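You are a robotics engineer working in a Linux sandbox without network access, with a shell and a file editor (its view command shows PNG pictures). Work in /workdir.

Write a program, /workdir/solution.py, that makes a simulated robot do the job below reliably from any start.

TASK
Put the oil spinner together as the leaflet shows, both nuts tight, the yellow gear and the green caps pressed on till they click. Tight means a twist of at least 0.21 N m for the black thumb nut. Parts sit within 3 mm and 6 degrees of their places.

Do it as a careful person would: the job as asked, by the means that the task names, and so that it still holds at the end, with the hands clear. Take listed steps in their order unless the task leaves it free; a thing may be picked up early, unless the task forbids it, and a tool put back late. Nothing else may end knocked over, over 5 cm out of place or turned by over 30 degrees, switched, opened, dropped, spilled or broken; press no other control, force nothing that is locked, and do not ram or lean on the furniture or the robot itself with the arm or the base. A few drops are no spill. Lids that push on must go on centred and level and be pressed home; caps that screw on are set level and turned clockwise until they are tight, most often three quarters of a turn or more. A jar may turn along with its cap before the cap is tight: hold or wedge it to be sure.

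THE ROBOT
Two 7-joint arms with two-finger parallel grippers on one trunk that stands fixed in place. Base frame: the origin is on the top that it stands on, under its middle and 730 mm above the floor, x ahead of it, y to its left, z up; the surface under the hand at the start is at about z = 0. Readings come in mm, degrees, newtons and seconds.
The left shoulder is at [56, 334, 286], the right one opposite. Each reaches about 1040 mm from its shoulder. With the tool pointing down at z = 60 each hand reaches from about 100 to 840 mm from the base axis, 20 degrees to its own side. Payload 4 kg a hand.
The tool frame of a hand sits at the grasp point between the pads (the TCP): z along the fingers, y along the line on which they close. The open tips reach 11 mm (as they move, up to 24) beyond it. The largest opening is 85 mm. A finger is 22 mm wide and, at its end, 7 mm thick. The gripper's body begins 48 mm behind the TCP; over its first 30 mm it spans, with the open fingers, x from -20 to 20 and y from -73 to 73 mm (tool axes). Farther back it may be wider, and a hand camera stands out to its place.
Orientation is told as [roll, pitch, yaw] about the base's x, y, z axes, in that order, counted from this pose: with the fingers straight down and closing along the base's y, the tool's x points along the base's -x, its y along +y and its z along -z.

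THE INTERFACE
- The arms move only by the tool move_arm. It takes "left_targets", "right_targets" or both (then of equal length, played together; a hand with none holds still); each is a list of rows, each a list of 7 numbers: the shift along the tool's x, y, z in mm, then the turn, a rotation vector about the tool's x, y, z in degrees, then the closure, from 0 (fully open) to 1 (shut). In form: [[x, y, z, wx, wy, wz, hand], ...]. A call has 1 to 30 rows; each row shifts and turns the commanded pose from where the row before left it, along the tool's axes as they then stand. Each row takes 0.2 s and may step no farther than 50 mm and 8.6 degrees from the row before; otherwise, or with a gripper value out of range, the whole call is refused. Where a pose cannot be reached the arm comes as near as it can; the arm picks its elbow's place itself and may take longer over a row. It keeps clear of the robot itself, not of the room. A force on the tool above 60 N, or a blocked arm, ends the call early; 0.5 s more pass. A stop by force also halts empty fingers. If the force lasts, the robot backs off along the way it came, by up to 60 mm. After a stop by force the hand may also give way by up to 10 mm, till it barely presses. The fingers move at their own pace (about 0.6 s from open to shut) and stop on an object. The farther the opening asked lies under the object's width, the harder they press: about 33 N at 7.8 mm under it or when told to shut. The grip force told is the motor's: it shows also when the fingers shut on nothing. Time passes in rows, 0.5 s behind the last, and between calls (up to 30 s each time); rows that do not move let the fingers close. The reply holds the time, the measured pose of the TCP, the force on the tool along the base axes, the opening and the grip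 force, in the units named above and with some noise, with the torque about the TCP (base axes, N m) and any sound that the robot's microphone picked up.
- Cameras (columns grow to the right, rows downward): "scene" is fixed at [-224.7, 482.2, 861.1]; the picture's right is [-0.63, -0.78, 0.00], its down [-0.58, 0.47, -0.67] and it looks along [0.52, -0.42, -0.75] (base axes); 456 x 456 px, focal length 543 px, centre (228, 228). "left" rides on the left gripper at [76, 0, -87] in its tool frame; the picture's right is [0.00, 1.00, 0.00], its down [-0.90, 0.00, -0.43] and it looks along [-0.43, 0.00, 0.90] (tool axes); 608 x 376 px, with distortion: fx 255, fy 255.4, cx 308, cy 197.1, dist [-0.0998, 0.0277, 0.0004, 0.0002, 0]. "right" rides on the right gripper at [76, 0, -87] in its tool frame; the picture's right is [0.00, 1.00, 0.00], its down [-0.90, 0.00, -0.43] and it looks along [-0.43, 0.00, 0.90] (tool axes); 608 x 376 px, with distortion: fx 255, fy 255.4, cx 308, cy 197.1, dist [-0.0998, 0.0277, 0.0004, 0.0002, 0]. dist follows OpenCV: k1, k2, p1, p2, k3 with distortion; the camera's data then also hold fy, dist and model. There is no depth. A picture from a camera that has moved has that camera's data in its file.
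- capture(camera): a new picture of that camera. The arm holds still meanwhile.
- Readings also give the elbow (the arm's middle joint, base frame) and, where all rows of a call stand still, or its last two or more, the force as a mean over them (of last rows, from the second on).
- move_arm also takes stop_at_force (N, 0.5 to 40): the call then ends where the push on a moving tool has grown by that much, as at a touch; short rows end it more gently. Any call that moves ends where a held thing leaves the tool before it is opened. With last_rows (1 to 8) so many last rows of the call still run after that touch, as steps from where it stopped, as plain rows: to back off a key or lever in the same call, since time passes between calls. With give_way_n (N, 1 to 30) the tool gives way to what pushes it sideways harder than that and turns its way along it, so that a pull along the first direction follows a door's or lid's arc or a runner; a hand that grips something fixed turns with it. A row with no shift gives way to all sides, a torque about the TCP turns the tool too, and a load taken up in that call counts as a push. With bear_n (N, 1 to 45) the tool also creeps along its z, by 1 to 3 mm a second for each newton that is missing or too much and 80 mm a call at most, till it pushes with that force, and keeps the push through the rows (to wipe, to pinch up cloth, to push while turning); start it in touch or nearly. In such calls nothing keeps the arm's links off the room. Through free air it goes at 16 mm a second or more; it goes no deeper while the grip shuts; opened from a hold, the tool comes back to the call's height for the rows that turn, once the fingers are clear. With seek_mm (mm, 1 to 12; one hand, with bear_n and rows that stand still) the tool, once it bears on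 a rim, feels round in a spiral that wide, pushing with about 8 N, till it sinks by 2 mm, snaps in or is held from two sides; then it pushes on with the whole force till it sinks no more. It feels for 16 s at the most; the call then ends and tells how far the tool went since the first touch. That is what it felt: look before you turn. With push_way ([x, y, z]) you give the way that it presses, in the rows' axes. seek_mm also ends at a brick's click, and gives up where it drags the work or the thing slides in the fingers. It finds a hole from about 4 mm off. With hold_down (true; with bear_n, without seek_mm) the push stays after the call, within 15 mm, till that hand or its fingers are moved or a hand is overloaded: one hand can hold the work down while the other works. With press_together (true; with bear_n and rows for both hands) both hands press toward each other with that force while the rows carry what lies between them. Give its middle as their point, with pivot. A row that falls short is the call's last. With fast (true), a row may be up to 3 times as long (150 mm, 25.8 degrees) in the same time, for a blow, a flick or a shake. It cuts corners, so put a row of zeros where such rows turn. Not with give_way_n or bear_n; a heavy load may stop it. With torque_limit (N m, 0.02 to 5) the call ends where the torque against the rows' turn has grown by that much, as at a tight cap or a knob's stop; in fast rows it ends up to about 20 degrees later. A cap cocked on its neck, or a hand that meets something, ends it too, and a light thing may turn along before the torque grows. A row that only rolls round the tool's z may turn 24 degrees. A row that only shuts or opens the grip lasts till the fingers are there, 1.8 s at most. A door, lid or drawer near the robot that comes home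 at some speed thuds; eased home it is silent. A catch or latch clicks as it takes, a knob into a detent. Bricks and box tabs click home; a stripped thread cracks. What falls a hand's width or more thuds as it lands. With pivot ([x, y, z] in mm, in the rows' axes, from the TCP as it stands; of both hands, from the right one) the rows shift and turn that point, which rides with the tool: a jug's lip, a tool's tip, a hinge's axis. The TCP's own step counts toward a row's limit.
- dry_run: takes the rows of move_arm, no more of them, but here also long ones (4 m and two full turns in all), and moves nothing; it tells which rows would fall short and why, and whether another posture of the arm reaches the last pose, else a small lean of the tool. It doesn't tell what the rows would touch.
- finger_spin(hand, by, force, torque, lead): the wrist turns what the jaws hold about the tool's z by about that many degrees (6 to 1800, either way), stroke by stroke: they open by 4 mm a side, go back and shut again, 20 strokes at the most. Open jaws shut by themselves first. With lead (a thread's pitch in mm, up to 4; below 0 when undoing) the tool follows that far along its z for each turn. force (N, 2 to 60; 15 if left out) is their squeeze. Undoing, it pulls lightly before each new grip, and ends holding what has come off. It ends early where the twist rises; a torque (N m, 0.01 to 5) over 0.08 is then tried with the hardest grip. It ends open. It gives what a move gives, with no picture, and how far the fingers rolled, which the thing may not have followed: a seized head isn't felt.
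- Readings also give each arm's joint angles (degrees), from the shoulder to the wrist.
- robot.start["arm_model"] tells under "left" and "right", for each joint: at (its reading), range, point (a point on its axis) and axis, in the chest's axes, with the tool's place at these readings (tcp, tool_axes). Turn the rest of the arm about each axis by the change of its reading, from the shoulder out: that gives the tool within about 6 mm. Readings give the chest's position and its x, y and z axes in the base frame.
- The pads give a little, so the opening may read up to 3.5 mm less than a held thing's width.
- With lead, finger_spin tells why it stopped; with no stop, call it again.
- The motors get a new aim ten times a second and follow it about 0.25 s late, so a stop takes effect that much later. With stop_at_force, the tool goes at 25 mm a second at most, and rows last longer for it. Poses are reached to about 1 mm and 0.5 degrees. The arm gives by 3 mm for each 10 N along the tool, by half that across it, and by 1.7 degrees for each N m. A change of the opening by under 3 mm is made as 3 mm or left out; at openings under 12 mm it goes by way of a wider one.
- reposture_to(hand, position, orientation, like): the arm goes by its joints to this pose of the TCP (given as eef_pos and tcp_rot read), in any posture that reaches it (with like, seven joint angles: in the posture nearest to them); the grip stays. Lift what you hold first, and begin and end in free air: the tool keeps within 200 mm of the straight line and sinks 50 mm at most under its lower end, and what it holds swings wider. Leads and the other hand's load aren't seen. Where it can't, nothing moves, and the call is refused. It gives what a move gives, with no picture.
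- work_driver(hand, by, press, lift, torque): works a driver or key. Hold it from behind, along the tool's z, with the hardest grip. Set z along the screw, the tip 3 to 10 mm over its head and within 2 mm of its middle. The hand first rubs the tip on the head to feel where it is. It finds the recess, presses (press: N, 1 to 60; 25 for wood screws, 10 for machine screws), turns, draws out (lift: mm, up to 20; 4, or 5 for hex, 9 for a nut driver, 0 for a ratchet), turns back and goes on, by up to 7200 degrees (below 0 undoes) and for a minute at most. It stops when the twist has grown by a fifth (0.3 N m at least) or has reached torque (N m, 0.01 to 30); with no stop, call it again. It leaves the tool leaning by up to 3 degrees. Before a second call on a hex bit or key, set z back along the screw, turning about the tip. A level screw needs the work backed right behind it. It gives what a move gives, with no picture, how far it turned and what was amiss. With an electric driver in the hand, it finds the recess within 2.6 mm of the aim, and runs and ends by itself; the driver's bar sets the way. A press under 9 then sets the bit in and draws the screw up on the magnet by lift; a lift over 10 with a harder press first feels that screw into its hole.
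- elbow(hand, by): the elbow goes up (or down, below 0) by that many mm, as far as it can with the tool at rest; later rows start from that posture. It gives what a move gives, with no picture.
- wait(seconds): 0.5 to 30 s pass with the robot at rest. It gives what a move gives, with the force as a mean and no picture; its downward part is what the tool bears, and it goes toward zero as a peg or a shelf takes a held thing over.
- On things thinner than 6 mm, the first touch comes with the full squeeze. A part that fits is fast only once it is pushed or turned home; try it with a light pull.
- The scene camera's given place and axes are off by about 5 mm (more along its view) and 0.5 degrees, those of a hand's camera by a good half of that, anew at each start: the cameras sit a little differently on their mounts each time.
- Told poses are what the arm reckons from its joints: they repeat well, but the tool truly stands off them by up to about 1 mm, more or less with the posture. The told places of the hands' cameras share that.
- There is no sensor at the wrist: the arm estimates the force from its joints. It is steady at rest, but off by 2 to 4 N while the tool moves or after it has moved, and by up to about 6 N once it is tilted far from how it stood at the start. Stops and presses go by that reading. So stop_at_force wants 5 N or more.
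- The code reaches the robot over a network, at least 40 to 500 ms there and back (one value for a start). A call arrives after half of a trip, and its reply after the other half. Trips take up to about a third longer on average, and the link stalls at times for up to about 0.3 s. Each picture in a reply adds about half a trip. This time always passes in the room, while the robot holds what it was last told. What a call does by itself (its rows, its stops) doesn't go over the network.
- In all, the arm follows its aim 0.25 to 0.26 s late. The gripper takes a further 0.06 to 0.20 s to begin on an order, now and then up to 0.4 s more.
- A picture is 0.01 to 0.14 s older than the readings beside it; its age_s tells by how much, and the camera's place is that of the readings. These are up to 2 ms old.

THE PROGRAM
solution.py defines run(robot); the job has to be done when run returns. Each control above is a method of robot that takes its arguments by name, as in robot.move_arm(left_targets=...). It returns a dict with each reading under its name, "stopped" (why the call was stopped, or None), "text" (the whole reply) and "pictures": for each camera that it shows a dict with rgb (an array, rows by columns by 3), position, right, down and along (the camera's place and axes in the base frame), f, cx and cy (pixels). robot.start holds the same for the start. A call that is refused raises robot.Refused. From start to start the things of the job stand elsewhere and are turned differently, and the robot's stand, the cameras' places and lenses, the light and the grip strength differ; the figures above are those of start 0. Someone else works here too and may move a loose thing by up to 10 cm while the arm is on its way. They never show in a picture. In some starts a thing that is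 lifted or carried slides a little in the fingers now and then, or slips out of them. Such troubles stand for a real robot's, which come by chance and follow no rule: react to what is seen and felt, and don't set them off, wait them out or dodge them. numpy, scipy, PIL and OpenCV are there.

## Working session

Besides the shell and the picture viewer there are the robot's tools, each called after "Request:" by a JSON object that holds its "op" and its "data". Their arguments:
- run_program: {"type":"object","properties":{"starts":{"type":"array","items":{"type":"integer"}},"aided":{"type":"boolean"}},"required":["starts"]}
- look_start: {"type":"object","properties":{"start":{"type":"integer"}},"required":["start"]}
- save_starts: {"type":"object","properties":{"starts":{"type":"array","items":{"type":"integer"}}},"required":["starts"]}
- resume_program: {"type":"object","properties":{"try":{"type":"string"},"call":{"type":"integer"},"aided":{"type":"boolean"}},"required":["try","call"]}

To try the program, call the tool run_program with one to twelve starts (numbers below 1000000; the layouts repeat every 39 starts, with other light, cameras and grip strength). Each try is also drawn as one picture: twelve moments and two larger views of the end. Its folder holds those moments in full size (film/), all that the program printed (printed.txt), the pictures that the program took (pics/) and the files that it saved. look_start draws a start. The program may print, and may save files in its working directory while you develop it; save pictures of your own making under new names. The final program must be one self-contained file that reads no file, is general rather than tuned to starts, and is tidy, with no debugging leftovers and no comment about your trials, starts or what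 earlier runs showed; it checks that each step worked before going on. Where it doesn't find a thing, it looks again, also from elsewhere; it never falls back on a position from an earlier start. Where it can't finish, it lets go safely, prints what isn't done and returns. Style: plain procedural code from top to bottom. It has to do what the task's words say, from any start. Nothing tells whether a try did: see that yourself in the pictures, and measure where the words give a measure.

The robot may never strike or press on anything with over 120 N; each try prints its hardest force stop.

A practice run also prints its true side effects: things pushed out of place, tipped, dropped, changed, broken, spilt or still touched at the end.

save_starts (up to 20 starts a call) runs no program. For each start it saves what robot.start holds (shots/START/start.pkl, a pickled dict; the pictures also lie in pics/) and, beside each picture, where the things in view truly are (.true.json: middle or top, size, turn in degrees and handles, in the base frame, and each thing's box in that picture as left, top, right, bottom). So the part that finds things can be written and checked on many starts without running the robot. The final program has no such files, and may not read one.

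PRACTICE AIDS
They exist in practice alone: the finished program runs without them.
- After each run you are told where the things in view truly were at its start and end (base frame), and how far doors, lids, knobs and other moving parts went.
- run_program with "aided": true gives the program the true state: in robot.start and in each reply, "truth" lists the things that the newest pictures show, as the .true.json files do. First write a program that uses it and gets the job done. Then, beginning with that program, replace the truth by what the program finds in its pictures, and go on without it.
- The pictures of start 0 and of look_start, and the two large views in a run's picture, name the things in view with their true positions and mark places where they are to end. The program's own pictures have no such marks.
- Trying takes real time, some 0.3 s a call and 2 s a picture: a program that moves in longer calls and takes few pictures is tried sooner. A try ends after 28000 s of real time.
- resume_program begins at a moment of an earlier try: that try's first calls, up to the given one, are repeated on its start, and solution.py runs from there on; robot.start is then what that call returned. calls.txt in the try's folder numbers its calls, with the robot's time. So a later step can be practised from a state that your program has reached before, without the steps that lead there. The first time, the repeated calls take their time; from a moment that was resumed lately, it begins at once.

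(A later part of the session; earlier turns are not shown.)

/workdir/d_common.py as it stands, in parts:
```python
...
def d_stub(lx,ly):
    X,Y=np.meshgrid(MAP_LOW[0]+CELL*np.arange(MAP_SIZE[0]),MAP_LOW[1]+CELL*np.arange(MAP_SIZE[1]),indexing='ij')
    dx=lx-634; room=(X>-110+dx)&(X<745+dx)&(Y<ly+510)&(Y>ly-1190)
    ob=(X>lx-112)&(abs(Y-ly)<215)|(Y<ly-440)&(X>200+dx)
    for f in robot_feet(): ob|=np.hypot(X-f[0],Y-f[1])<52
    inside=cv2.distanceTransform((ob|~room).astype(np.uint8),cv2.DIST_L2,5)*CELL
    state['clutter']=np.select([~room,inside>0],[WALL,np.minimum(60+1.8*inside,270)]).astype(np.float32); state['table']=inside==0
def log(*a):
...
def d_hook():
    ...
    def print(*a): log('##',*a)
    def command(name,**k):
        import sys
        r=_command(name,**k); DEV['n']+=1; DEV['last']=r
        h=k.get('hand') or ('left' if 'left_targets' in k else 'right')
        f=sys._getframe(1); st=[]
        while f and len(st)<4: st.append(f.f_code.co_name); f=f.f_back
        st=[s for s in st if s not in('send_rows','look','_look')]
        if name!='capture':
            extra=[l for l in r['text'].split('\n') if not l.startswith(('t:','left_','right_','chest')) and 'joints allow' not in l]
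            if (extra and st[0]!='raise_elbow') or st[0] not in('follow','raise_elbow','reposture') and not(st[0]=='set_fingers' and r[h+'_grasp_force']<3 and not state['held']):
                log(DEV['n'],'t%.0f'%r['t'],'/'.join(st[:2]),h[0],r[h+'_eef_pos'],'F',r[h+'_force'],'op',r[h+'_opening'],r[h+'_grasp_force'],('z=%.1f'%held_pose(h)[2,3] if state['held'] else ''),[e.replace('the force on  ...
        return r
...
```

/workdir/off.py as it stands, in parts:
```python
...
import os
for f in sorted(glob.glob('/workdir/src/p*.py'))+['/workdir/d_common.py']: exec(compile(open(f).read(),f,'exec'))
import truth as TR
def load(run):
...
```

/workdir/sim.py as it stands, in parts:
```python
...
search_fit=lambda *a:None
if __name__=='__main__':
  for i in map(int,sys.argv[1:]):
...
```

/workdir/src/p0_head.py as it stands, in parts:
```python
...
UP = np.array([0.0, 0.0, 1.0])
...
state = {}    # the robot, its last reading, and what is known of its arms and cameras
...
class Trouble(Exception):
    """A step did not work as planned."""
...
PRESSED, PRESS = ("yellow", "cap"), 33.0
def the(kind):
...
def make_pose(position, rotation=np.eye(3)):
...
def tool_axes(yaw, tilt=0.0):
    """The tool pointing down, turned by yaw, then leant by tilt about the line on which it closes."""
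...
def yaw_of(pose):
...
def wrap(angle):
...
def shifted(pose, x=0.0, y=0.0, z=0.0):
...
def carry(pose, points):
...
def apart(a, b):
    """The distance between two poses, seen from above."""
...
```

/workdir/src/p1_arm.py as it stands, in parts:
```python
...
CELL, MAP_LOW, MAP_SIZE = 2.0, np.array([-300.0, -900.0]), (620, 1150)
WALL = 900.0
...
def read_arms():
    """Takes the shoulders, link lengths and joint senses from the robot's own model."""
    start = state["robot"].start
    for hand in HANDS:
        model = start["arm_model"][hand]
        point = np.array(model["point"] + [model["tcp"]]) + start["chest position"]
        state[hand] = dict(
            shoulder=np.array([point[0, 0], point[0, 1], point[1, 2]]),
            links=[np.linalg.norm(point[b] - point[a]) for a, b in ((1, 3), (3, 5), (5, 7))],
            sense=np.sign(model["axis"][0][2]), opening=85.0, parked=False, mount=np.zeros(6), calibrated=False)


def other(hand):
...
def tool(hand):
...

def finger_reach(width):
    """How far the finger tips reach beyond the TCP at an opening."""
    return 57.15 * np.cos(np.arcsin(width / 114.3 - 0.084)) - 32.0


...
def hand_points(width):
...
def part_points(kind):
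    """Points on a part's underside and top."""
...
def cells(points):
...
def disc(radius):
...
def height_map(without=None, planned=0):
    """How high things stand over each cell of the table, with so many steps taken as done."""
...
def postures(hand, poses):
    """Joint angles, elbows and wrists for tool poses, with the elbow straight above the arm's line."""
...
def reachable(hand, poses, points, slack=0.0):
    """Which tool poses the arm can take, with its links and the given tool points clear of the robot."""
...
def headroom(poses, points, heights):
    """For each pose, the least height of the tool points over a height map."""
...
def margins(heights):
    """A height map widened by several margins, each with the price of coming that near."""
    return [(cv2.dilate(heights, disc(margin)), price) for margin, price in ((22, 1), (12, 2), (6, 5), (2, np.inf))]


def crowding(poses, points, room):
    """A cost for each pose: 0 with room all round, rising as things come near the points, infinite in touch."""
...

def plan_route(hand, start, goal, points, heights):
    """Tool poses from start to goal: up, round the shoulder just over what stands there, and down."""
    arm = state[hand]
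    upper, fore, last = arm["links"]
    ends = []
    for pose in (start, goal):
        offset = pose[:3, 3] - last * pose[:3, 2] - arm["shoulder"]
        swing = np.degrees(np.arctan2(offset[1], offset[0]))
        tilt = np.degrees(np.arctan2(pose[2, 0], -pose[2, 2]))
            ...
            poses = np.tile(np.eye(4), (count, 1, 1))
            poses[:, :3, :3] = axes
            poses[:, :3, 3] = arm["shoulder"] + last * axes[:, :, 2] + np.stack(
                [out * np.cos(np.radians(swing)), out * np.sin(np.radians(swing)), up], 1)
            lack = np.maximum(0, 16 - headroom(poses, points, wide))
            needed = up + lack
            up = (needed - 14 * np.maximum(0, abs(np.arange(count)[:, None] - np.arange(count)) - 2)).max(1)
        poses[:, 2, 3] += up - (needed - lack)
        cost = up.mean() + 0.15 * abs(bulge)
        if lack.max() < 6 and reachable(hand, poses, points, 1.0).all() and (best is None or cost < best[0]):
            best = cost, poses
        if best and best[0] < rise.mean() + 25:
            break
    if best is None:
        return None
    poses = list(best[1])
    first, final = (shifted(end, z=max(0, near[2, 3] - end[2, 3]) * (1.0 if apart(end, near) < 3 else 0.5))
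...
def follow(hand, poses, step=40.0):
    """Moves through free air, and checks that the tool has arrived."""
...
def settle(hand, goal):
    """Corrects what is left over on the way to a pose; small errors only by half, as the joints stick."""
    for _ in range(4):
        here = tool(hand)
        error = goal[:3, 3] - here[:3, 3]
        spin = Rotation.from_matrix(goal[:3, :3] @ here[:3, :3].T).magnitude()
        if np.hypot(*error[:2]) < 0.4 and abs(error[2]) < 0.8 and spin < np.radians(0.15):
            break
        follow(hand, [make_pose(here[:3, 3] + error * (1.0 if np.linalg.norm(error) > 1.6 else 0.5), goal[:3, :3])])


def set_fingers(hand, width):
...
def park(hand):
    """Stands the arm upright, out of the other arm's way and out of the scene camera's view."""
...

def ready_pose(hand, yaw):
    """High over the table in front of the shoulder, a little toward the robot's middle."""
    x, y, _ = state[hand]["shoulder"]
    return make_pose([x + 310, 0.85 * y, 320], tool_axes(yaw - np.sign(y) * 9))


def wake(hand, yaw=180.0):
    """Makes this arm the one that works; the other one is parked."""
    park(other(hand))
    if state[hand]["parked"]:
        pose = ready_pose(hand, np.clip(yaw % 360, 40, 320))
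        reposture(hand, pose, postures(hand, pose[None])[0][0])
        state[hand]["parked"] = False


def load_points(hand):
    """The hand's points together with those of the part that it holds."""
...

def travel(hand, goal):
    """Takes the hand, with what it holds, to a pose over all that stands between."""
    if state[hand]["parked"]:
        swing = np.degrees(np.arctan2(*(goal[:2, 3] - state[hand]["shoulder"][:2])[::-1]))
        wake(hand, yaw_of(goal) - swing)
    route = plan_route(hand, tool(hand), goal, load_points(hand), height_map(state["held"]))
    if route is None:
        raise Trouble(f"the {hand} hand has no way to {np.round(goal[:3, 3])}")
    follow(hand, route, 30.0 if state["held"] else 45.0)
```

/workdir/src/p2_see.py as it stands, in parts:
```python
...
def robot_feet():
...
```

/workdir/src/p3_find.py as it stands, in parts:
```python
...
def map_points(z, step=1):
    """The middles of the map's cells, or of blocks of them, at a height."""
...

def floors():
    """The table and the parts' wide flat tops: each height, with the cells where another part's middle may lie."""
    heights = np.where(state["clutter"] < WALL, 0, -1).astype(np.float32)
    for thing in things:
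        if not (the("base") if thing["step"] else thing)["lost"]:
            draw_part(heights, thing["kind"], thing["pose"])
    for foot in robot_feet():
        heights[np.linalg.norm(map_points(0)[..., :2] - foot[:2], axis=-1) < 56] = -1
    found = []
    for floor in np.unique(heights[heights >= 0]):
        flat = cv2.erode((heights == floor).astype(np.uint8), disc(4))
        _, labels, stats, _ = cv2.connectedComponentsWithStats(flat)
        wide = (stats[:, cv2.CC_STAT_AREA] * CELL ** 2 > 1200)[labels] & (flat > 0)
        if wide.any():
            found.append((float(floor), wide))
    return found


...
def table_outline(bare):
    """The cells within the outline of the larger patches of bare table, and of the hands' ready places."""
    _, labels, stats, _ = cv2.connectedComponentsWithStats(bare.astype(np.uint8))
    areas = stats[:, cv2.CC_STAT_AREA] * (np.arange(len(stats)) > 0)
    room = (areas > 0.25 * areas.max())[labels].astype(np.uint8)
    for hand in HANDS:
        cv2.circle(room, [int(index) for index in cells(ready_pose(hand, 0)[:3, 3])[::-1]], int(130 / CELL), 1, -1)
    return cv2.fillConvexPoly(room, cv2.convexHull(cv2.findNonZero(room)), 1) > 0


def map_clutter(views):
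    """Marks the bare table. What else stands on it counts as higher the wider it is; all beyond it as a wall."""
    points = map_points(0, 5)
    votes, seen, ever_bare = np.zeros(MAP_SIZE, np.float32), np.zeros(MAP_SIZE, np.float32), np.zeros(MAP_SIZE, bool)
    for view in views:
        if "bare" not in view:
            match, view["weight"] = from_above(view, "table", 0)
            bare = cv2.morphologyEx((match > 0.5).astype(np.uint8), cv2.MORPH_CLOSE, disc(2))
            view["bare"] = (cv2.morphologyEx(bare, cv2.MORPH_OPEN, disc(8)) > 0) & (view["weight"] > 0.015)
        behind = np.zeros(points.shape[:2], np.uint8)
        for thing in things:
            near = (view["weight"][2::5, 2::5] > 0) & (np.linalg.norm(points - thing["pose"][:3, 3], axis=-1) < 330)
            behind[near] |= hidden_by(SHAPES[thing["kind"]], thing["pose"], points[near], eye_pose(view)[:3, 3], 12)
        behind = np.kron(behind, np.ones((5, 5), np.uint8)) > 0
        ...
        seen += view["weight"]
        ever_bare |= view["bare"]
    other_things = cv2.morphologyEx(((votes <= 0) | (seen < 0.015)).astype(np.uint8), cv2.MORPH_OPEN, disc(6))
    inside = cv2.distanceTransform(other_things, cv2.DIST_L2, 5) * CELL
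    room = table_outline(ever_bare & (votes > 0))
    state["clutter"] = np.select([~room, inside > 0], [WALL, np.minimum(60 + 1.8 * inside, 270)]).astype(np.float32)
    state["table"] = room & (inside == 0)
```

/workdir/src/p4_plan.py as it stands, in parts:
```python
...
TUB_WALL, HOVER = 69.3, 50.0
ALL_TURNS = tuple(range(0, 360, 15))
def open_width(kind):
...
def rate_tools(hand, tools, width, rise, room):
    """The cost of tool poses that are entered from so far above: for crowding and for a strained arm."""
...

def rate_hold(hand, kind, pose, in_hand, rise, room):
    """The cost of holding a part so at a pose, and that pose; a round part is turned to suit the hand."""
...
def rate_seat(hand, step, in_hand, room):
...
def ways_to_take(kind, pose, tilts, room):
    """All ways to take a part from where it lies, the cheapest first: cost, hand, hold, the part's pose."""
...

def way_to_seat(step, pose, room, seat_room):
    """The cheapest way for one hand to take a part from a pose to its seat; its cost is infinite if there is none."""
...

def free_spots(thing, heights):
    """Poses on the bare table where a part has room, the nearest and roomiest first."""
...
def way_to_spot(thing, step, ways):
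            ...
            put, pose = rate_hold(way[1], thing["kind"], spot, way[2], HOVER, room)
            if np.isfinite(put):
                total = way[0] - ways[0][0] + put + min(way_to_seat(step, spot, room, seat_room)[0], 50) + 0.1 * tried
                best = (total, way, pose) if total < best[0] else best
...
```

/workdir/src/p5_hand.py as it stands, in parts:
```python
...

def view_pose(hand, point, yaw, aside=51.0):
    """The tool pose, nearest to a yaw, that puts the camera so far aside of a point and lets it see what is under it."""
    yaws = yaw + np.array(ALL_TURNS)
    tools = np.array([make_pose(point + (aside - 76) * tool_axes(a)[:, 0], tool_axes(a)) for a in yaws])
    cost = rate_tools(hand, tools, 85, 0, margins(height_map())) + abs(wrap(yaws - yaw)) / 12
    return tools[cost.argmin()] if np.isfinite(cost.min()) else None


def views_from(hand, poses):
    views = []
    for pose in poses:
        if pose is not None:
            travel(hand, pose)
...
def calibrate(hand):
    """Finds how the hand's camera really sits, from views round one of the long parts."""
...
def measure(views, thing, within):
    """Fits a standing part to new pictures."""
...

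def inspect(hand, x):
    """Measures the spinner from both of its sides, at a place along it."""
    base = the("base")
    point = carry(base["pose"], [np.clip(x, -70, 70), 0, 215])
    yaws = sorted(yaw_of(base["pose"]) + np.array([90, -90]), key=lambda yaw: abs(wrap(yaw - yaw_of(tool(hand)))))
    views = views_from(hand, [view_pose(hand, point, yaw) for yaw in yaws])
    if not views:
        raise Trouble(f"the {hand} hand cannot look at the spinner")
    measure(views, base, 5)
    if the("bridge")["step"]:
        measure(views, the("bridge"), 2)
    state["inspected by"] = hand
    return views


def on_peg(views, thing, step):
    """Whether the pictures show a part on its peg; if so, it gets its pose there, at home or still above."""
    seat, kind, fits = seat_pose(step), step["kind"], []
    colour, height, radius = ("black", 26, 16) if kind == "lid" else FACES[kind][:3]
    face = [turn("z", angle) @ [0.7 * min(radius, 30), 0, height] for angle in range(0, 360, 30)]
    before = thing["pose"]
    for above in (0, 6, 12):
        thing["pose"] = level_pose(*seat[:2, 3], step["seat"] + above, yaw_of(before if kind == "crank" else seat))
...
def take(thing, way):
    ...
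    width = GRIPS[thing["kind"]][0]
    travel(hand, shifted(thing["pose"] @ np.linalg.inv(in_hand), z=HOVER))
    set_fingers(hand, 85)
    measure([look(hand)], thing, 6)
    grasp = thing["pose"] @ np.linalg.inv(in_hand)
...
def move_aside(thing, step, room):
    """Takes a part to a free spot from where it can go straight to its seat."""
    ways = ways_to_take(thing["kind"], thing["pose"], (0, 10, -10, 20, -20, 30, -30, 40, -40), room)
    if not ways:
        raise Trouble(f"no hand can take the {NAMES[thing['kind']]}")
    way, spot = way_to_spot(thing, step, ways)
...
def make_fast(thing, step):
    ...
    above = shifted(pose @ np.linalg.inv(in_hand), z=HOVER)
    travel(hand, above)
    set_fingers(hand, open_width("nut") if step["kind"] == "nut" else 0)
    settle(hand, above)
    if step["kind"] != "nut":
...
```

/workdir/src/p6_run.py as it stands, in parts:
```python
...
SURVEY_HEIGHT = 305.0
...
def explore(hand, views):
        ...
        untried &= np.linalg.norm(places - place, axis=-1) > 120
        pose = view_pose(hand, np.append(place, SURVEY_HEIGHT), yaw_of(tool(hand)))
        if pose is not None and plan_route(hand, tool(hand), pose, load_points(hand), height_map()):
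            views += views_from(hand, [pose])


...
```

```bash
cd /workdir; python3 - <<'E'
def sub(f,a,b,n=1):
    s=open(f).read(); assert s.count(a)>=1,(f,a); open(f,'w').write(s.replace(a,b) if n==0 else s.replace(a,b,n))
p3='src/p3_find.py'
sub(p3,'''    other_things = cv2.morphologyEx(((votes <= 0) | (seen < 0.015)).astype(np.uint8), cv2.MORPH_OPEN, disc(6))
    inside = cv2.distanceTransform(other_things, cv2.DIST_L2, 5) * CELL
''','''    other_things = ((votes <= 0) | (seen < 0.015)) & ~under_robot()
    other_things = cv2.morphologyEx(other_things.astype(np.uint8), cv2.MORPH_OPEN, disc(6))
    inside = cv2.distanceTransform(other_things, cv2.DIST_L2, 5) * CELL
''')
sub(p3,'state["table"] = room & (inside == 0)','state["table"] = room & (inside == 0) & ~under_robot()')
sub(p3,'''    heights = np.where(state["clutter"] < WALL, 0, -1).astype(np.float32)''','''    heights = np.where((state["clutter"] < WALL) & ~under_robot(), 0, -1).astype(np.float32)''')
sub(p3,'''    for foot in robot_feet():
        heights[np.linalg.norm(map_points(0)[..., :2] - foot[:2], axis=-1) < 56] = -1
''','')
sub(p3,'''def floors():''','''def under_robot():
    mask = np.zeros(MAP_SIZE, np.uint8)
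    for foot in robot_feet():
        cv2.circle(mask, [int(index) for index in cells(foot)[::-1]], int(62 / CELL), 1, -1)
    return mask > 0


def floors():''')
sub('d_common.py',"    for f in robot_feet(): ob|=np.hypot(X-f[0],Y-f[1])<52\n","")
sub('d_common.py',"state['table']=inside==0","state['table']=(inside==0)&~under_robot()")
E
cat > dbg.py <<'E'
src=open('sim.py').read().replace("__name__=='__main__'","False"); exec(src)
_pr=plan_route
def why(hand,poses,points):
    j,e,w=postures(hand,poses); r=reachable(hand,poses,points,1.0); b=np.where(~r)[0]
    return 'bad %s of %d'%((b[0],b[-1]),len(r))+str(j[b[len(b)//2]].round())+str(poses[b[len(b)//2],:3,3].round()) if len(b) else 'ok'
import inspect as I
code=open('src/p1_arm.py').read(); code=code[code.index('def plan_route'):code.index('def command')].replace('def plan_route','def plan_dbg').replace("        cost = up.mean()","        builtins.print('  ',bulge,lack.max().round(),why(hand,poses,points))\n        cost = up.mean()")
exec(code)
def plan_route(hand,start,goal,points,heights):
    r=_pr(hand,start,goal,points,heights)
    if r is None:
        builtins.print('NO ROUTE',hand,start[:3,3].round(),round(yaw_of(start)),goal[:3,3].round(),round(yaw_of(goal))); plan_dbg(hand,start,goal,points,heights)
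    return r
exec(src[src.index('if False'):].replace('if False','if True'))
E
python3 dbg.py 5 13 14 24 28 2>&1 | cut -c1-400
```

```text
NO ROUTE right [295. 338.  91.] -114 [275. 323. 215.] -144
   0 0.0 bad (np.int64(0), np.int64(3)) of 9[ 71.  71.   0.   0.  -0. 109. -12.][289. 331. 215.]
   -90 0.0 bad (np.int64(0), np.int64(0)) of 9[ 71.  73.   0.   0.   0. 107.  -5.][295. 337. 187.]
   90 0.0 bad (np.int64(0), np.int64(3)) of 9[ 71.  71.   0.   0.  -0. 109. -12.][289. 331. 215.]
   -200 0.0 bad (np.int64(0), np.int64(0)) of 9[ 71.  73.   0.   0.   0. 107.  -5.][295. 337. 187.]
   200 0.0 bad (np.int64(0), np.int64(3)) of 9[ 71.  71.   0.   0.  -0. 109. -12.][289. 331. 215.]
   -330 0.0 bad (np.int64(0), np.int64(0)) of 9[ 71.  73.   0.   0.   0. 107.  -5.][295. 337. 187.]
5 8s bridge:l4>(180,108) nut:l14/t30>(-12,612) | pad:r4/t8 tub:l1 bush:r3 FAIL the right hand has no way to [275. 323. 215.]
NO ROUTE left [102. -42.  55.] 150 [111. -94.  50.] 105
   0 0.0 bad (np.int64(0), np.int64(5)) of 15[ 71.  39.   0.  92. -16.  75. -24.][102. -48. 136.]
   -90 0.0 bad (np.int64(1), np.int64(12)) of 15[ 75.  36.   0. 106. -12.  67. -15.][ 81.  27. 113.]
   90 0.0 bad (np.int64(0), np.int64(0)) of 15[ 69.  37.   0.  96. -19.  72. -28.][102. -42. 136.]
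   -200 0.0 bad (np.int64(0), np.int64(13)) of 15[ 77.  30.   0. 124. -11.  55.  -9.][ 60. 127. 100.]
   200 0.0 bad (np.int64(0), np.int64(11)) of 15[ 75.  73.   0.  14. -13. 121. -26.][ 153. -239.  158.]
   -330 0.0 bad (np.int64(2), np.int64(13)) of 15[ 75.  -0.  -0. 140. -12.  69. -15.][ 19. 258. 199.]
13 2s | pad:l16/t30>(108,-84) FAIL the left hand has no way to [111. -94.  50.]
NO ROUTE left [228. 588.  51.] 0 [278. 161. 215.] -4
   0 0.0 bad (np.int64(0), np.int64(31)) of 93[  -0.    0.    0.    0.    0.  180. -117.][ 60. 330. 739.]
   -90 0.0 bad (np.int64(0), np.int64(31)) of 93[  -0.    0.    0.    0.    0.  180. -117.][ 60. 330. 739.]
   90 0.0 bad (np.int64(0), np.int64(47)) of 93[ -0.   0.   0.   0.   0. 180. -85.][ 60. 330. 837.]
   -200 0.0 bad (np.int64(0), np.int64(31)) of 93[  -0.    0.    0.    0.    0.  180. -117.][ 60. 330. 739.]
   200 0.0 bad (np.int64(0), np.int64(59)) of 93[ -0.   0.   0.   0.   0. 180. -61.][ 60. 330. 837.]
   -330 0.0 bad (np.int64(0), np.int64(31)) of 93[  -0.    0.    0.    0.    0.  180. -117.][ 60. 330. 739.]
14 4s bridge:l2>(228,588) | FAIL the left hand has no way to [278. 161. 215.]
24 19s bridge:r2>(420,132) | pad:l1 tub:l0 bush:l1 basket:l0 lid:l1 bridge:l3 nut:r1>(132,84) nut:l2 nut:r17/t20>(420,348) nut:l2 yellow:l1 white:l1 crank:l0 cap:l3 cap:l11/t20>(420,300) cap:l2
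NO ROUTE left [ 78. -88.  59.] 93 [  62. -196.   54.] -105
   0 0.0 bad (np.int64(8), np.int64(20)) of 42[ 87.  44.   0.  97. -21.  53. -41.][  -4. -104.   57.]
   -90 0.0 bad (np.int64(2), np.int64(35)) of 42[ 87.  36.   0. 117. -33.  37. -46.][-22. -36.  54.]
   90 0.0 bad (np.int64(6), np.int64(36)) of 42[ 87.  51.   0.  80. -25.  54. -67.][ -13. -225.   55.]
   -200 0.0 bad (np.int64(1), np.int64(38)) of 42[ 87.  21.   0. 136. -38.  33. -45.][-29.  69.  97.]
   200 0.0 bad (np.int64(2), np.int64(38)) of 42[ 87.  66.   0.  46. -20.  74. -72.][  -6. -330.   55.]
   -330 0.0 bad (np.int64(1), np.int64(36)) of 42[ 87.  -2.  -0. 138. -28.  47. -71.][-34. 121. 190.]
28 2s bush:l9/t20>(60,-204) FAIL the left hand has no way to [  62. -196.   54.]
```

```bash
cd /workdir; python3 - <<'E'
def sub(f,a,b,n=1):
    s=open(f).read(); assert s.count(a)>=1,(f,a); open(f,'w').write(s.replace(a,b) if n==0 else s.replace(a,b,n))
def cut(f,a,b,new):
    s=open(f).read(); i=s.index(a); j=s.index(b,i) if b else len(s); open(f,'w').write(s[:i]+new+s[j:])
p1,p2,p3,p4,p5,p6=['src/'+x for x in('p1_arm.py','p2_see.py','p3_find.py','p4_plan.py','p5_hand.py','p6_run.py')]
cut(p1,'def plan_route','def command','''def round_shoulder(hand, pose):
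    """A tool pose as the wrist's radius, swing and rise from the shoulder, and the tool's yaw from the swing and tilt."""
    offset = pose[:3, 3] - state[hand]["links"][2] * pose[:3, 2] - state[hand]["shoulder"]
    swing = np.degrees(np.arctan2(offset[1], offset[0]))
    tilt = np.degrees(np.arctan2(pose[2, 0], -pose[2, 2]))
    return np.array([np.hypot(*offset[:2]), swing, offset[2], (yaw_of(pose) - swing) % 360, tilt])


def plan_route(hand, start, goal, points, heights, rolled=180.0):
    """Tool poses from start to goal: up, round the shoulder just over what stands there, and down."""
    arm = state[hand]
    upper, fore, last = arm["links"]
    a, b = round_shoulder(hand, start), round_shoulder(hand, goal)
    a[3] = rolled + wrap(a[3] - rolled)
    length = np.hypot(b[0] - a[0], np.radians(b[1] - a[1]) * max(a[0], b[0]))
    count = int(max(length / 12, abs(b[3] - a[3] + b[1] - a[1]) / 4, abs(b[4] - a[4]) / 2, 2)) + 2
    share = np.linspace(0, 1, count)
    radius, swing, rise, yaw, tilt = (a + share[:, None] * (b - a)).T
    if state["held"]:
        rise[1:-1] = rise.min()
    poses = np.array([make_pose([0, 0, 0], tool_axes(y + s, t)) for y, s, t in zip(yaw, swing, tilt)])
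    outward = np.stack([np.cos(np.radians(swing)), np.sin(np.radians(swing)), 0 * swing], 1)
    ramp = 14 * np.maximum(0, abs(np.arange(count)[:, None] - np.arange(count)) - 2)
    wide = np.maximum(heights, cv2.dilate(heights * (heights < WALL), disc(14)))
    best = None
    for bulge in (0, -90, 90, -200, 200, -330):
        up, lack = rise, np.zeros(count)
        for _ in range(5):
            up = np.minimum((up + lack - ramp).max(1), 420)
            far = np.sqrt((upper + fore - 5) ** 2 - up ** 2)
            out = np.clip(radius + bulge * np.minimum(1, 4 * np.minimum(share, 1 - share)), 150 + 0.27 * up, far)
            up = np.maximum(up, np.sqrt(np.maximum(256 ** 2 - out ** 2, 0)))
            poses[:, :3, 3] = arm["shoulder"] + last * poses[:, :3, 2] + out[:, None] * outward + up[:, None] * UP
            lack = np.maximum(0, 16 - headroom(poses, points, wide))
            if lack.max() < 3:
                break
        cost = up.mean() + 0.15 * abs(bulge)
        if lack.max() < 3 and (best is None or cost < best[0]) and reachable(hand, poses, points, 1.0).all():
            best = cost, list(poses.copy())
        if best and best[0] < rise.mean() + 25:
            break
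    if best is None:
        return None
    first, final = (shifted(end, z=max(0, near[2, 3] - end[2, 3]) * (1.0 if apart(end, near) < 3 else 0.5))
                    for end, near in ((start, best[1][0]), (goal, best[1][-1])))
    return [first] + best[1] + [final, goal]


def ready_pose(hand, yaw, tilt=0.0):
    """High over the table in front of the shoulder, a little toward the robot's middle."""
    x, y, _ = state[hand]["shoulder"]
    return make_pose([x + 310, 0.85 * y, 320], tool_axes(yaw - np.sign(y) * 9, tilt))


def ready_for(hand, pose):
    """The ready pose with the wrist rolled and bent about as it is at another pose."""
    yaw, tilt = round_shoulder(hand, pose)[3:]
    return ready_pose(hand, np.clip(yaw, 40, 320), np.clip(tilt, -15, 15))


def gets_to(hand, pose, points, heights):
    return plan_route(hand, ready_for(hand, pose), pose, points, heights) is not None


''')
s=open(p1).read(); i=s.rindex('def ready_pose'); j=s.index('def wake'); open(p1,'w').write(s[:i]+s[j:])
cut(p1,'def travel',None,'''def travel(hand, goal):
    """Takes the hand, with what it holds, to a pose over all that stands between; if need be by its ready place."""
    if state[hand]["parked"]:
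        wake(hand, round_shoulder(hand, goal)[3])
    points, heights, start = load_points(hand), height_map(state["held"]), tool(hand)
    rolled = 180 + state[hand]["sense"] * state["reading"][hand + "_joint angles"][6]
    legs = [plan_route(hand, start, goal, points, heights, rolled)]
    if not all(legs):
        stops = [start, ready_pose(hand, np.clip(rolled, 40, 320), round_shoulder(hand, start)[4] / 2),
                 ready_for(hand, goal), goal]
        legs = [plan_route(hand, a, b, points, heights, rolled if a is start else 180) for a, b in zip(stops, stops[1:])]
    if not all(legs):
        raise Trouble(f"the {hand} hand has no way to {np.round(goal[:3, 3])}")
    follow(hand, sum(legs, []), 30.0 if state["held"] else 45.0)
''')
sub(p1,'''    here = tool(hand)
    roll = float(np.clip(state["reading"][hand + "_joint angles"][6], -150, 150))
    if here[2, 3] < 245 or abs(state["reading"][hand + "_joint angles"][2]) < 25:
        swing = np.degrees(np.arctan2(*(here[:2, 3] - arm["shoulder"][:2])[::-1]))
        travel(hand, ready_pose(hand, np.clip((yaw_of(here) - swing) % 360, 30, 330)))
        roll = state["reading"][hand + "_joint angles"][6]
''','''    if arm["used"]:
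        travel(hand, ready_pose(hand, np.clip(round_shoulder(hand, tool(hand))[3], 40, 320)))
    roll = float(np.clip(state["reading"][hand + "_joint angles"][6], -150, 150))
''')
sub(p1,'''    park(other(hand))
    if state[hand]["parked"]:
        pose = ready_pose(hand, np.clip(yaw % 360, 40, 320))''','''    park(other(hand))
    state[hand]["used"] = True
    if state[hand]["parked"]:
        pose = ready_pose(hand, np.clip(yaw, 40, 320))''')
sub(p1,'opening=85.0, parked=False, mount=np.zeros(6), calibrated=False)','opening=85.0, used=False, parked=False,\n            mount=np.zeros(6), calibrated=False)')
sub(p3,"    return cv2.fillConvexPoly(room, cv2.convexHull(cv2.findNonZero(room)), 1) > 0","    return cv2.erode(cv2.fillConvexPoly(room, cv2.convexHull(cv2.findNonZero(room)), 1), disc(8)) > 0")
sub(p3,"int(130 / CELL)","int(140 / CELL)")
E
sed -n '/^def park/,/^def load_points/p' src/p1_arm.py; python3 - <<'E'
import pickle,numpy as np
for i in range(39):
    s=pickle.load(open(f'/workdir/shots/{i}/start.pkl','rb')); print(i,s['right_joint angles'][2],s['right_joint angles'][6],end=' | ')
E
```

```text
def park(hand):
    """Stands the arm upright, out of the other arm's way and out of the scene camera's view."""
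    arm = state[hand]
    if arm["parked"]:
        return
    if arm["used"]:
        travel(hand, ready_pose(hand, np.clip(round_shoulder(hand, tool(hand))[3], 40, 320)))
    roll = float(np.clip(state["reading"][hand + "_joint angles"][6], -150, 150))
    pose = make_pose(arm["shoulder"])
    for angle, length in zip(PARKED[1::2], arm["links"]):
        pose = pose @ make_pose([0, 0, 0], turn("y", angle)) @ make_pose([0, 0, length])
    reposture(hand, pose @ make_pose([0, 0, 0], turn("z", 180 - arm["sense"] * roll)), PARKED + [roll])
    arm["parked"] = True


def wake(hand, yaw=180.0):
    """Makes this arm the one that works; the other one is parked."""
    park(other(hand))
    state[hand]["used"] = True
    if state[hand]["parked"]:
        pose = ready_pose(hand, np.clip(yaw, 40, 320))
        reposture(hand, pose, postures(hand, pose[None])[0][0])
        state[hand]["parked"] = False


def load_points(hand):
0 -19.4 137.6 | 1 -8.5 135.1 | 2 -52.5 142.9 | 3 -0.4 130.2 | 4 -4.6 135.7 | 5 -1.2 133.0 | 6 -67.5 140.8 | 7 -0.6 133.1 | 8 -24.1 141.4 | 9 4.6 132.7 | 10 -26.5 138.7 | 11 3.1 134.1 | 12 -2.8 131.5 | 13 -0.7 135.2 | 14 -18.5 135.7 | 15 -41.9 142.3 | 16 -34.2 138.6 | 17 56.7 -141.9 | 18 -81.3 139.3 | 19 -61.4 140.5 | 20 78.5 135.4 | 21 -0.5 137.6 | 22 -2.9 133.7 | 23 -15.3 142.3 | 24 0.9 133.4 | 25 56.1 -150.4 | 26 1.2 136.6 | 27 -22.2 137.5 | 28 73.2 143.5 | 29 -28.3 141.7 | 30 -72.0 138.3 | 31 -13.6 135.3 | 32 3.5 130.9 | 33 -77.6 141.2 | 34 -69.2 140.0 | 35 -71.5 137.5 | 36 -27.0 142.3 | 37 -88.2 136.1 | 38 -84.3 142.0 | 
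```

```bash
cd /workdir; cat > ed.py <<'E'
def sub(f,a,b,n=1):
    s=open(f).read(); assert s.count(a)>=1,(f,a); open(f,'w').write(s.replace(a,b) if n==0 else s.replace(a,b,n))
def cut(f,a,b,new):
    s=open(f).read(); i=s.index(a); j=s.index(b,i) if b else len(s); open(f,'w').write(s[:i]+new+s[j:])
p0,p1,p2,p3,p4,p5,p6=['/workdir/src/'+x for x in('p0_head.py','p1_arm.py','p2_see.py','p3_find.py','p4_plan.py','p5_hand.py','p6_run.py')]
E
python3 - <<'E'
from ed import *
sub(p1,'opening=85.0, used=False, parked=False,\n            mount','opening=85.0, parked=False, mount')
sub(p1,'    state[hand]["used"] = True\n','')
sub(p1,'''    if arm["used"]:
        travel(hand, ready_pose(hand, np.clip(round_shoulder(hand, tool(hand))[3], 40, 320)))
''','''    travel(hand, ready_pose(hand, np.clip(wrist_roll(hand), 40, 320)))
''')
sub(p1,'''out of the other arm's way and out of the scene camera's view."""''','''out of the other arm's way."""''')
sub(p1,'''    points, heights, start = load_points(hand), height_map(state["held"]), tool(hand)
    rolled = 180 + state[hand]["sense"] * state["reading"][hand + "_joint angles"][6]
''','''    points, heights, start, rolled = load_points(hand), height_map(state["held"]), tool(hand), wrist_roll(hand)
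''')
sub(p1,'''def finger_reach(''','''def wrist_roll(hand):
    """The tool's yaw from the arm's swing as the last joint tells it: 180 in the middle of its range."""
    return 180 + state[hand]["sense"] * state["reading"][hand + "_joint angles"][6]


def finger_reach(''')
sub(p6,'plan_route(hand, tool(hand), pose, load_points(hand), height_map())','gets_to(hand, pose, hand_points(85), height_map())')
# planner: validation of the ways
sub(p1,'''    """A height map widened by several margins, each with the price of coming that near."""
    return [(cv2.dilate(heights, disc(margin)), price) for margin, price in ((22, 1), (12, 2), (6, 5), (2, np.inf))]''','''    """A height map widened by several margins, each with the price of coming that near; the narrowest is last."""
    return [(cv2.dilate(heights, disc(margin)), price) for margin, price in ((22, 1), (12, 2), (6, 5), (2, np.inf))]''')
cut(p4,'def way_to_seat','def free_spots','''def way_is_open(hand, kind, pose, in_hand, rise, room):
    """Whether there is a route between the hand's ready place and a part held so far above a pose."""
    points = np.vstack([hand_points(open_width(kind)), carry(in_hand, part_points(kind))])
    return gets_to(hand, shifted(pose, z=rise) @ np.linalg.inv(in_hand), points, room[-1][0])


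def inspection_poses(hand, x):
    """The tool poses, as far as the hand can take them, that show the spinner from both sides at a place along it."""
    base = the("base")["pose"]
    poses = [view_pose(hand, carry(base, [np.clip(x, -70, 70), 0, 215]), yaw_of(base) + side) for side in (90, -90)]
    return [pose for pose in poses if pose is not None]


def way_to_seat(step, pose, room, seat_room):
    """The cheapest way for one hand to take a part from a pose to its seat; its cost is infinite if there is none."""
    kind, best = step["kind"], (np.inf, None, None, None)
    tilts = (0,) if kind in ("bridge", "nut") + PRESSED else (0, 8, -8)
    for cost, hand, in_hand, turned in ways_to_take(kind, pose, tilts, room):
        if cost < best[0]:
            at_seat, seat = rate_seat(hand, step, in_hand, seat_room)
            total = cost + at_seat / 2 + max(0, apart(seat, make_pose(state[hand]["shoulder"])) - 620) / 12
            if (total < best[0] and way_is_open(hand, kind, turned, in_hand, 30, room)
                    and way_is_open(hand, kind, seat, in_hand, step["top"] - step["seat"] + 8, seat_room)):
                best = total, hand, in_hand, turned
    return best


''')
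sub(p4,'''            if np.isfinite(put):
                total''','''            if np.isfinite(put) and way_is_open(way[1], thing["kind"], pose, way[2], 25, room):
                total''')
s=open(p5).read(); i=s.index('def view_pose'); j=s.index('def views_from'); vp=s[i:j]; open(p5,'w').write(s[:i]+s[j:])
vp='''def view_pose(hand, point, yaw, aside=51.0):
    """The tool pose, nearest to a yaw, that puts the camera so far aside of a point and lets it see what is under it."""
    yaws, heights = yaw + np.array(ALL_TURNS), height_map()
    tools = np.array([make_pose(point + (aside - 76) * tool_axes(a)[:, 0], tool_axes(a)) for a in yaws])
    cost = rate_tools(hand, tools, 85, 0, margins(heights)) + abs(wrap(yaws - yaw)) / 12
    for index in np.argsort(cost)[:min(np.isfinite(cost).sum(), 6)]:
        if gets_to(hand, tools[index], hand_points(85), heights):
            return tools[index]
    return None


'''
s=open(p4).read(); i=s.index('def inspection_poses'); j=s.index('def way_to_seat'); s=s[:i]+s[j:]; s=s.replace('def rate_hold(',vp+'def rate_hold('); open(p4,'w').write(s)
sub(p6,'''        pose = view_pose(hand, np.append(place, SURVEY_HEIGHT), yaw_of(tool(hand)))
        if pose is not None and gets_to(hand, pose, hand_points(85), height_map()):
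            views += views_from(hand, [pose])
''','''        views += views_from(hand, [view_pose(hand, np.append(place, SURVEY_HEIGHT), yaw_of(tool(hand)))])
''')
cut(p5,'def inspect','def on_peg','''def inspect(hand, x):
    """Measures the spinner from both of its sides, at a place along it; by the other hand if this one can't."""
    base = the("base")
    point = carry(base["pose"], [np.clip(x, -70, 70), 0, 215])
    for looker in (hand, other(hand)):
        poses = [view_pose(looker, point, yaw_of(base["pose"]) + side) for side in (90, -90)]
        poses = [pose for pose in poses if pose is not None]
        if poses:
            break
    else:
        raise Trouble("no hand can look at the spinner")
    calibrate(looker)
    poses.sort(key=lambda pose: abs(round_shoulder(looker, pose)[3] - wrist_roll(looker)))
    views = views_from(looker, poses)
    measure(views, base, 5)
    if the("bridge")["step"]:
        measure(views, the("bridge"), 2)
    state["inspected by"] = hand
    return views


''')
sub(p5,'''    travel(hand, shifted(thing["pose"] @ np.linalg.inv(in_hand), z=HOVER))
    set_fingers(hand, 85)
''','''    above = shifted(thing["pose"] @ np.linalg.inv(in_hand), z=HOVER)
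    roomy = crowding(above[None], hand_points(85), margins(height_map()))[0] < 5
    wake(hand, round_shoulder(hand, above)[3])
    if not roomy:
        set_fingers(hand, open_width(thing["kind"]))
    travel(hand, above)
    if roomy:
        set_fingers(hand, 85)
''')
sub(p5,'''    ways = ways_to_take(thing["kind"], thing["pose"], (0, 10, -10, 20, -20, 30, -30, 40, -40), room)
''','''    ways = ways_to_take(thing["kind"], thing["pose"], (0, 10, -10, 20, -20, 30, -30, 40, -40), room)
    ways = [way for way in ways[:16] if way_is_open(way[1], thing["kind"], way[3], way[2], 30, room)]
''')
sub(p5,'''    travel(hand, above)
    set_fingers(hand, open_width("nut") if step["kind"] == "nut" else 0)
''','''    wake(hand, round_shoulder(hand, above)[3])
    set_fingers(hand, open_width("nut") if step["kind"] == "nut" else 0)
    travel(hand, above)
''')
E
cat > simall.sh <<'E'
cd /workdir; (python3 sim.py $(seq 0 2 38) > v/s1.txt 2>&1 &  python3 sim.py $(seq 1 2 37) > v/s2.txt 2>&1; wait) ; cat v/s1.txt v/s2.txt | sort -n > v/s.txt
python3 - <<'P'
import re
for l in open('/workdir/v/s.txt'):
    print(re.sub(r' \w+:[lr][0-4](?= |$)','',l.strip())[:300])
P
E
bash simall.sh
```

```text
0 21s bridge:r9>(60,-612) yellow:r6/t10>(468,60) | cap:r8/t10>(444,-84)
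1 17s | nut:l9 cap:l6/t10>(444,300)
2 17s bridge:l4>(564,444) |
3 19s bridge:l2>(588,540) | bush:l8/t20>(132,36) bush:l5/t8 nut:l9/t20>(276,516) nut:l8/t10>(444,372)
4 17s bridge:r4>(132,108) | nut:l9 cap:l5
5 19s bridge:l4>(180,108) nut:l14/t30>(-12,612) | pad:r11/t8 bush:l6/t8 nut:r17/t20>(420,276) white:r7 FAIL no hand can take the crank wheel
6 15s | bridge:r8 white:r10/t20>(60,-612)
7 16s | pad:r5/t8 bridge:r7 nut:l9/t20>(468,348) nut:l5/t10>(420,396) nut:l0>(420,396) FAIL no hand can bring the thumb nut to its seat
8 11s | bridge:r7 cap:l5
9 19s bridge:l2>(444,852) | bush:r1>(324,228) yellow:r1>(348,300) white:l8/t8 crank:l13/t30>(60,612) cap:l5
10 14s bridge:l2>(348,540) | white:r7/t8 cap:r8/t10>(420,108) cap:l11
11 21s bridge:l2>(276,636) | pad:r9/t20>(156,132) pad:l5/t8 bush:l5/t8 nut:l6/t10>(444,420) yellow:r1>(84,156) yellow:r0>(132,84) crank:l5/t8
12 20s | pad:r9/t20>(372,396) bush:r1>(324,228) nut:l18/t30>(420,900) yellow:l4/t10>(324,444) white:r1>(324,228) cap:l11/t20>(420,828)
13 1s | FAIL no hand can take the red pad
14 20s bridge:l2>(228,588) | bush:r9/t20>(60,108) bush:r5/t8 crank:l7/t8 cap:r12/t20>(396,84) cap:r6/t10>(396,252)
15 15s | bridge:l18>(372,348) cap:l5 cap:l5
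16 14s bridge:l2>(564,468) | nut:l11/t20>(444,276) cap:l5
17 13s | pad:l5/t8 white:r13/t30>(60,-612) crank:r6/t8
18 13s | bush:r6/t8 bridge:l9 cap:l7/t10>(324,-228)
19 16s bridge:r1>(132,84) | bush:r5 nut:r8/t10>(444,108)
20 15s bridge:r1>(84,180) | nut:r4/t10>(132,60)
21 17s bridge:l9>(492,540) | nut:r5>(396,252) crank:l5 cap:l4/t10>(108,-84)
22 18s bridge:r2>(444,180) | nut:l8/t20>(324,444) nut:r5/t10>(132,228) crank:r9/t20>(132,84) cap:r10
23 19s bridge:r4>(180,-84) | pad:r5/t10>(108,204) yellow:l7/t10>(276,-12) crank:r5/t10>(84,132)
24 19s bridge:r2>(420,132) | nut:r1>(132,84) nut:r17/t20>(420,348) cap:l11/t20>(420,300)
25 10s | bush:r13/t8
26 12s bridge:l1>(396,492) | pad:l3/t8 NO-bush nut:l15/t30>(444,348)
27 13s bridge:r9>(132,204) | NO-nut cap:l10
28 9s bush:l9/t20>(60,-204) bridge:l8>(420,252) | pad:r13/t30>(-60,-588) FAIL the right hand has no way to [ -65. -597.   50.]
29 11s | pad:l4/t8
30 17s bridge:r9>(180,204) | nut:r8/t10>(444,228) yellow:r6/t10>(444,-36) white:r4/t10>(132,-60) cap:r5
31 14s bridge:r2>(60,180) |
32 13s | pad:l5/t8 crank:r1>(324,228) cap:l10 cap:l6/t10>(420,564)
33 17s bridge:r2>(420,132) | yellow:l8/t20>(84,-108) white:l4/t8 crank:l12/t20>(348,-324) cap:r16/t20>(444,-36) cap:r8/t10>(444,132)
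34 14s bridge:r4>(156,204) | bush:r13/t8 white:l5/t8
35 14s | bridge:l17/t10>(444,36) bridge:l8
36 15s bridge:l4>(372,420) | nut:r5/t10>(204,324) yellow:l5 cap:l5
37 7s | pad:r9/t20>(324,-468) FAIL no hand can take the gear bridge
38 13s | white:l7/t8 cap:l5 cap:r5
```

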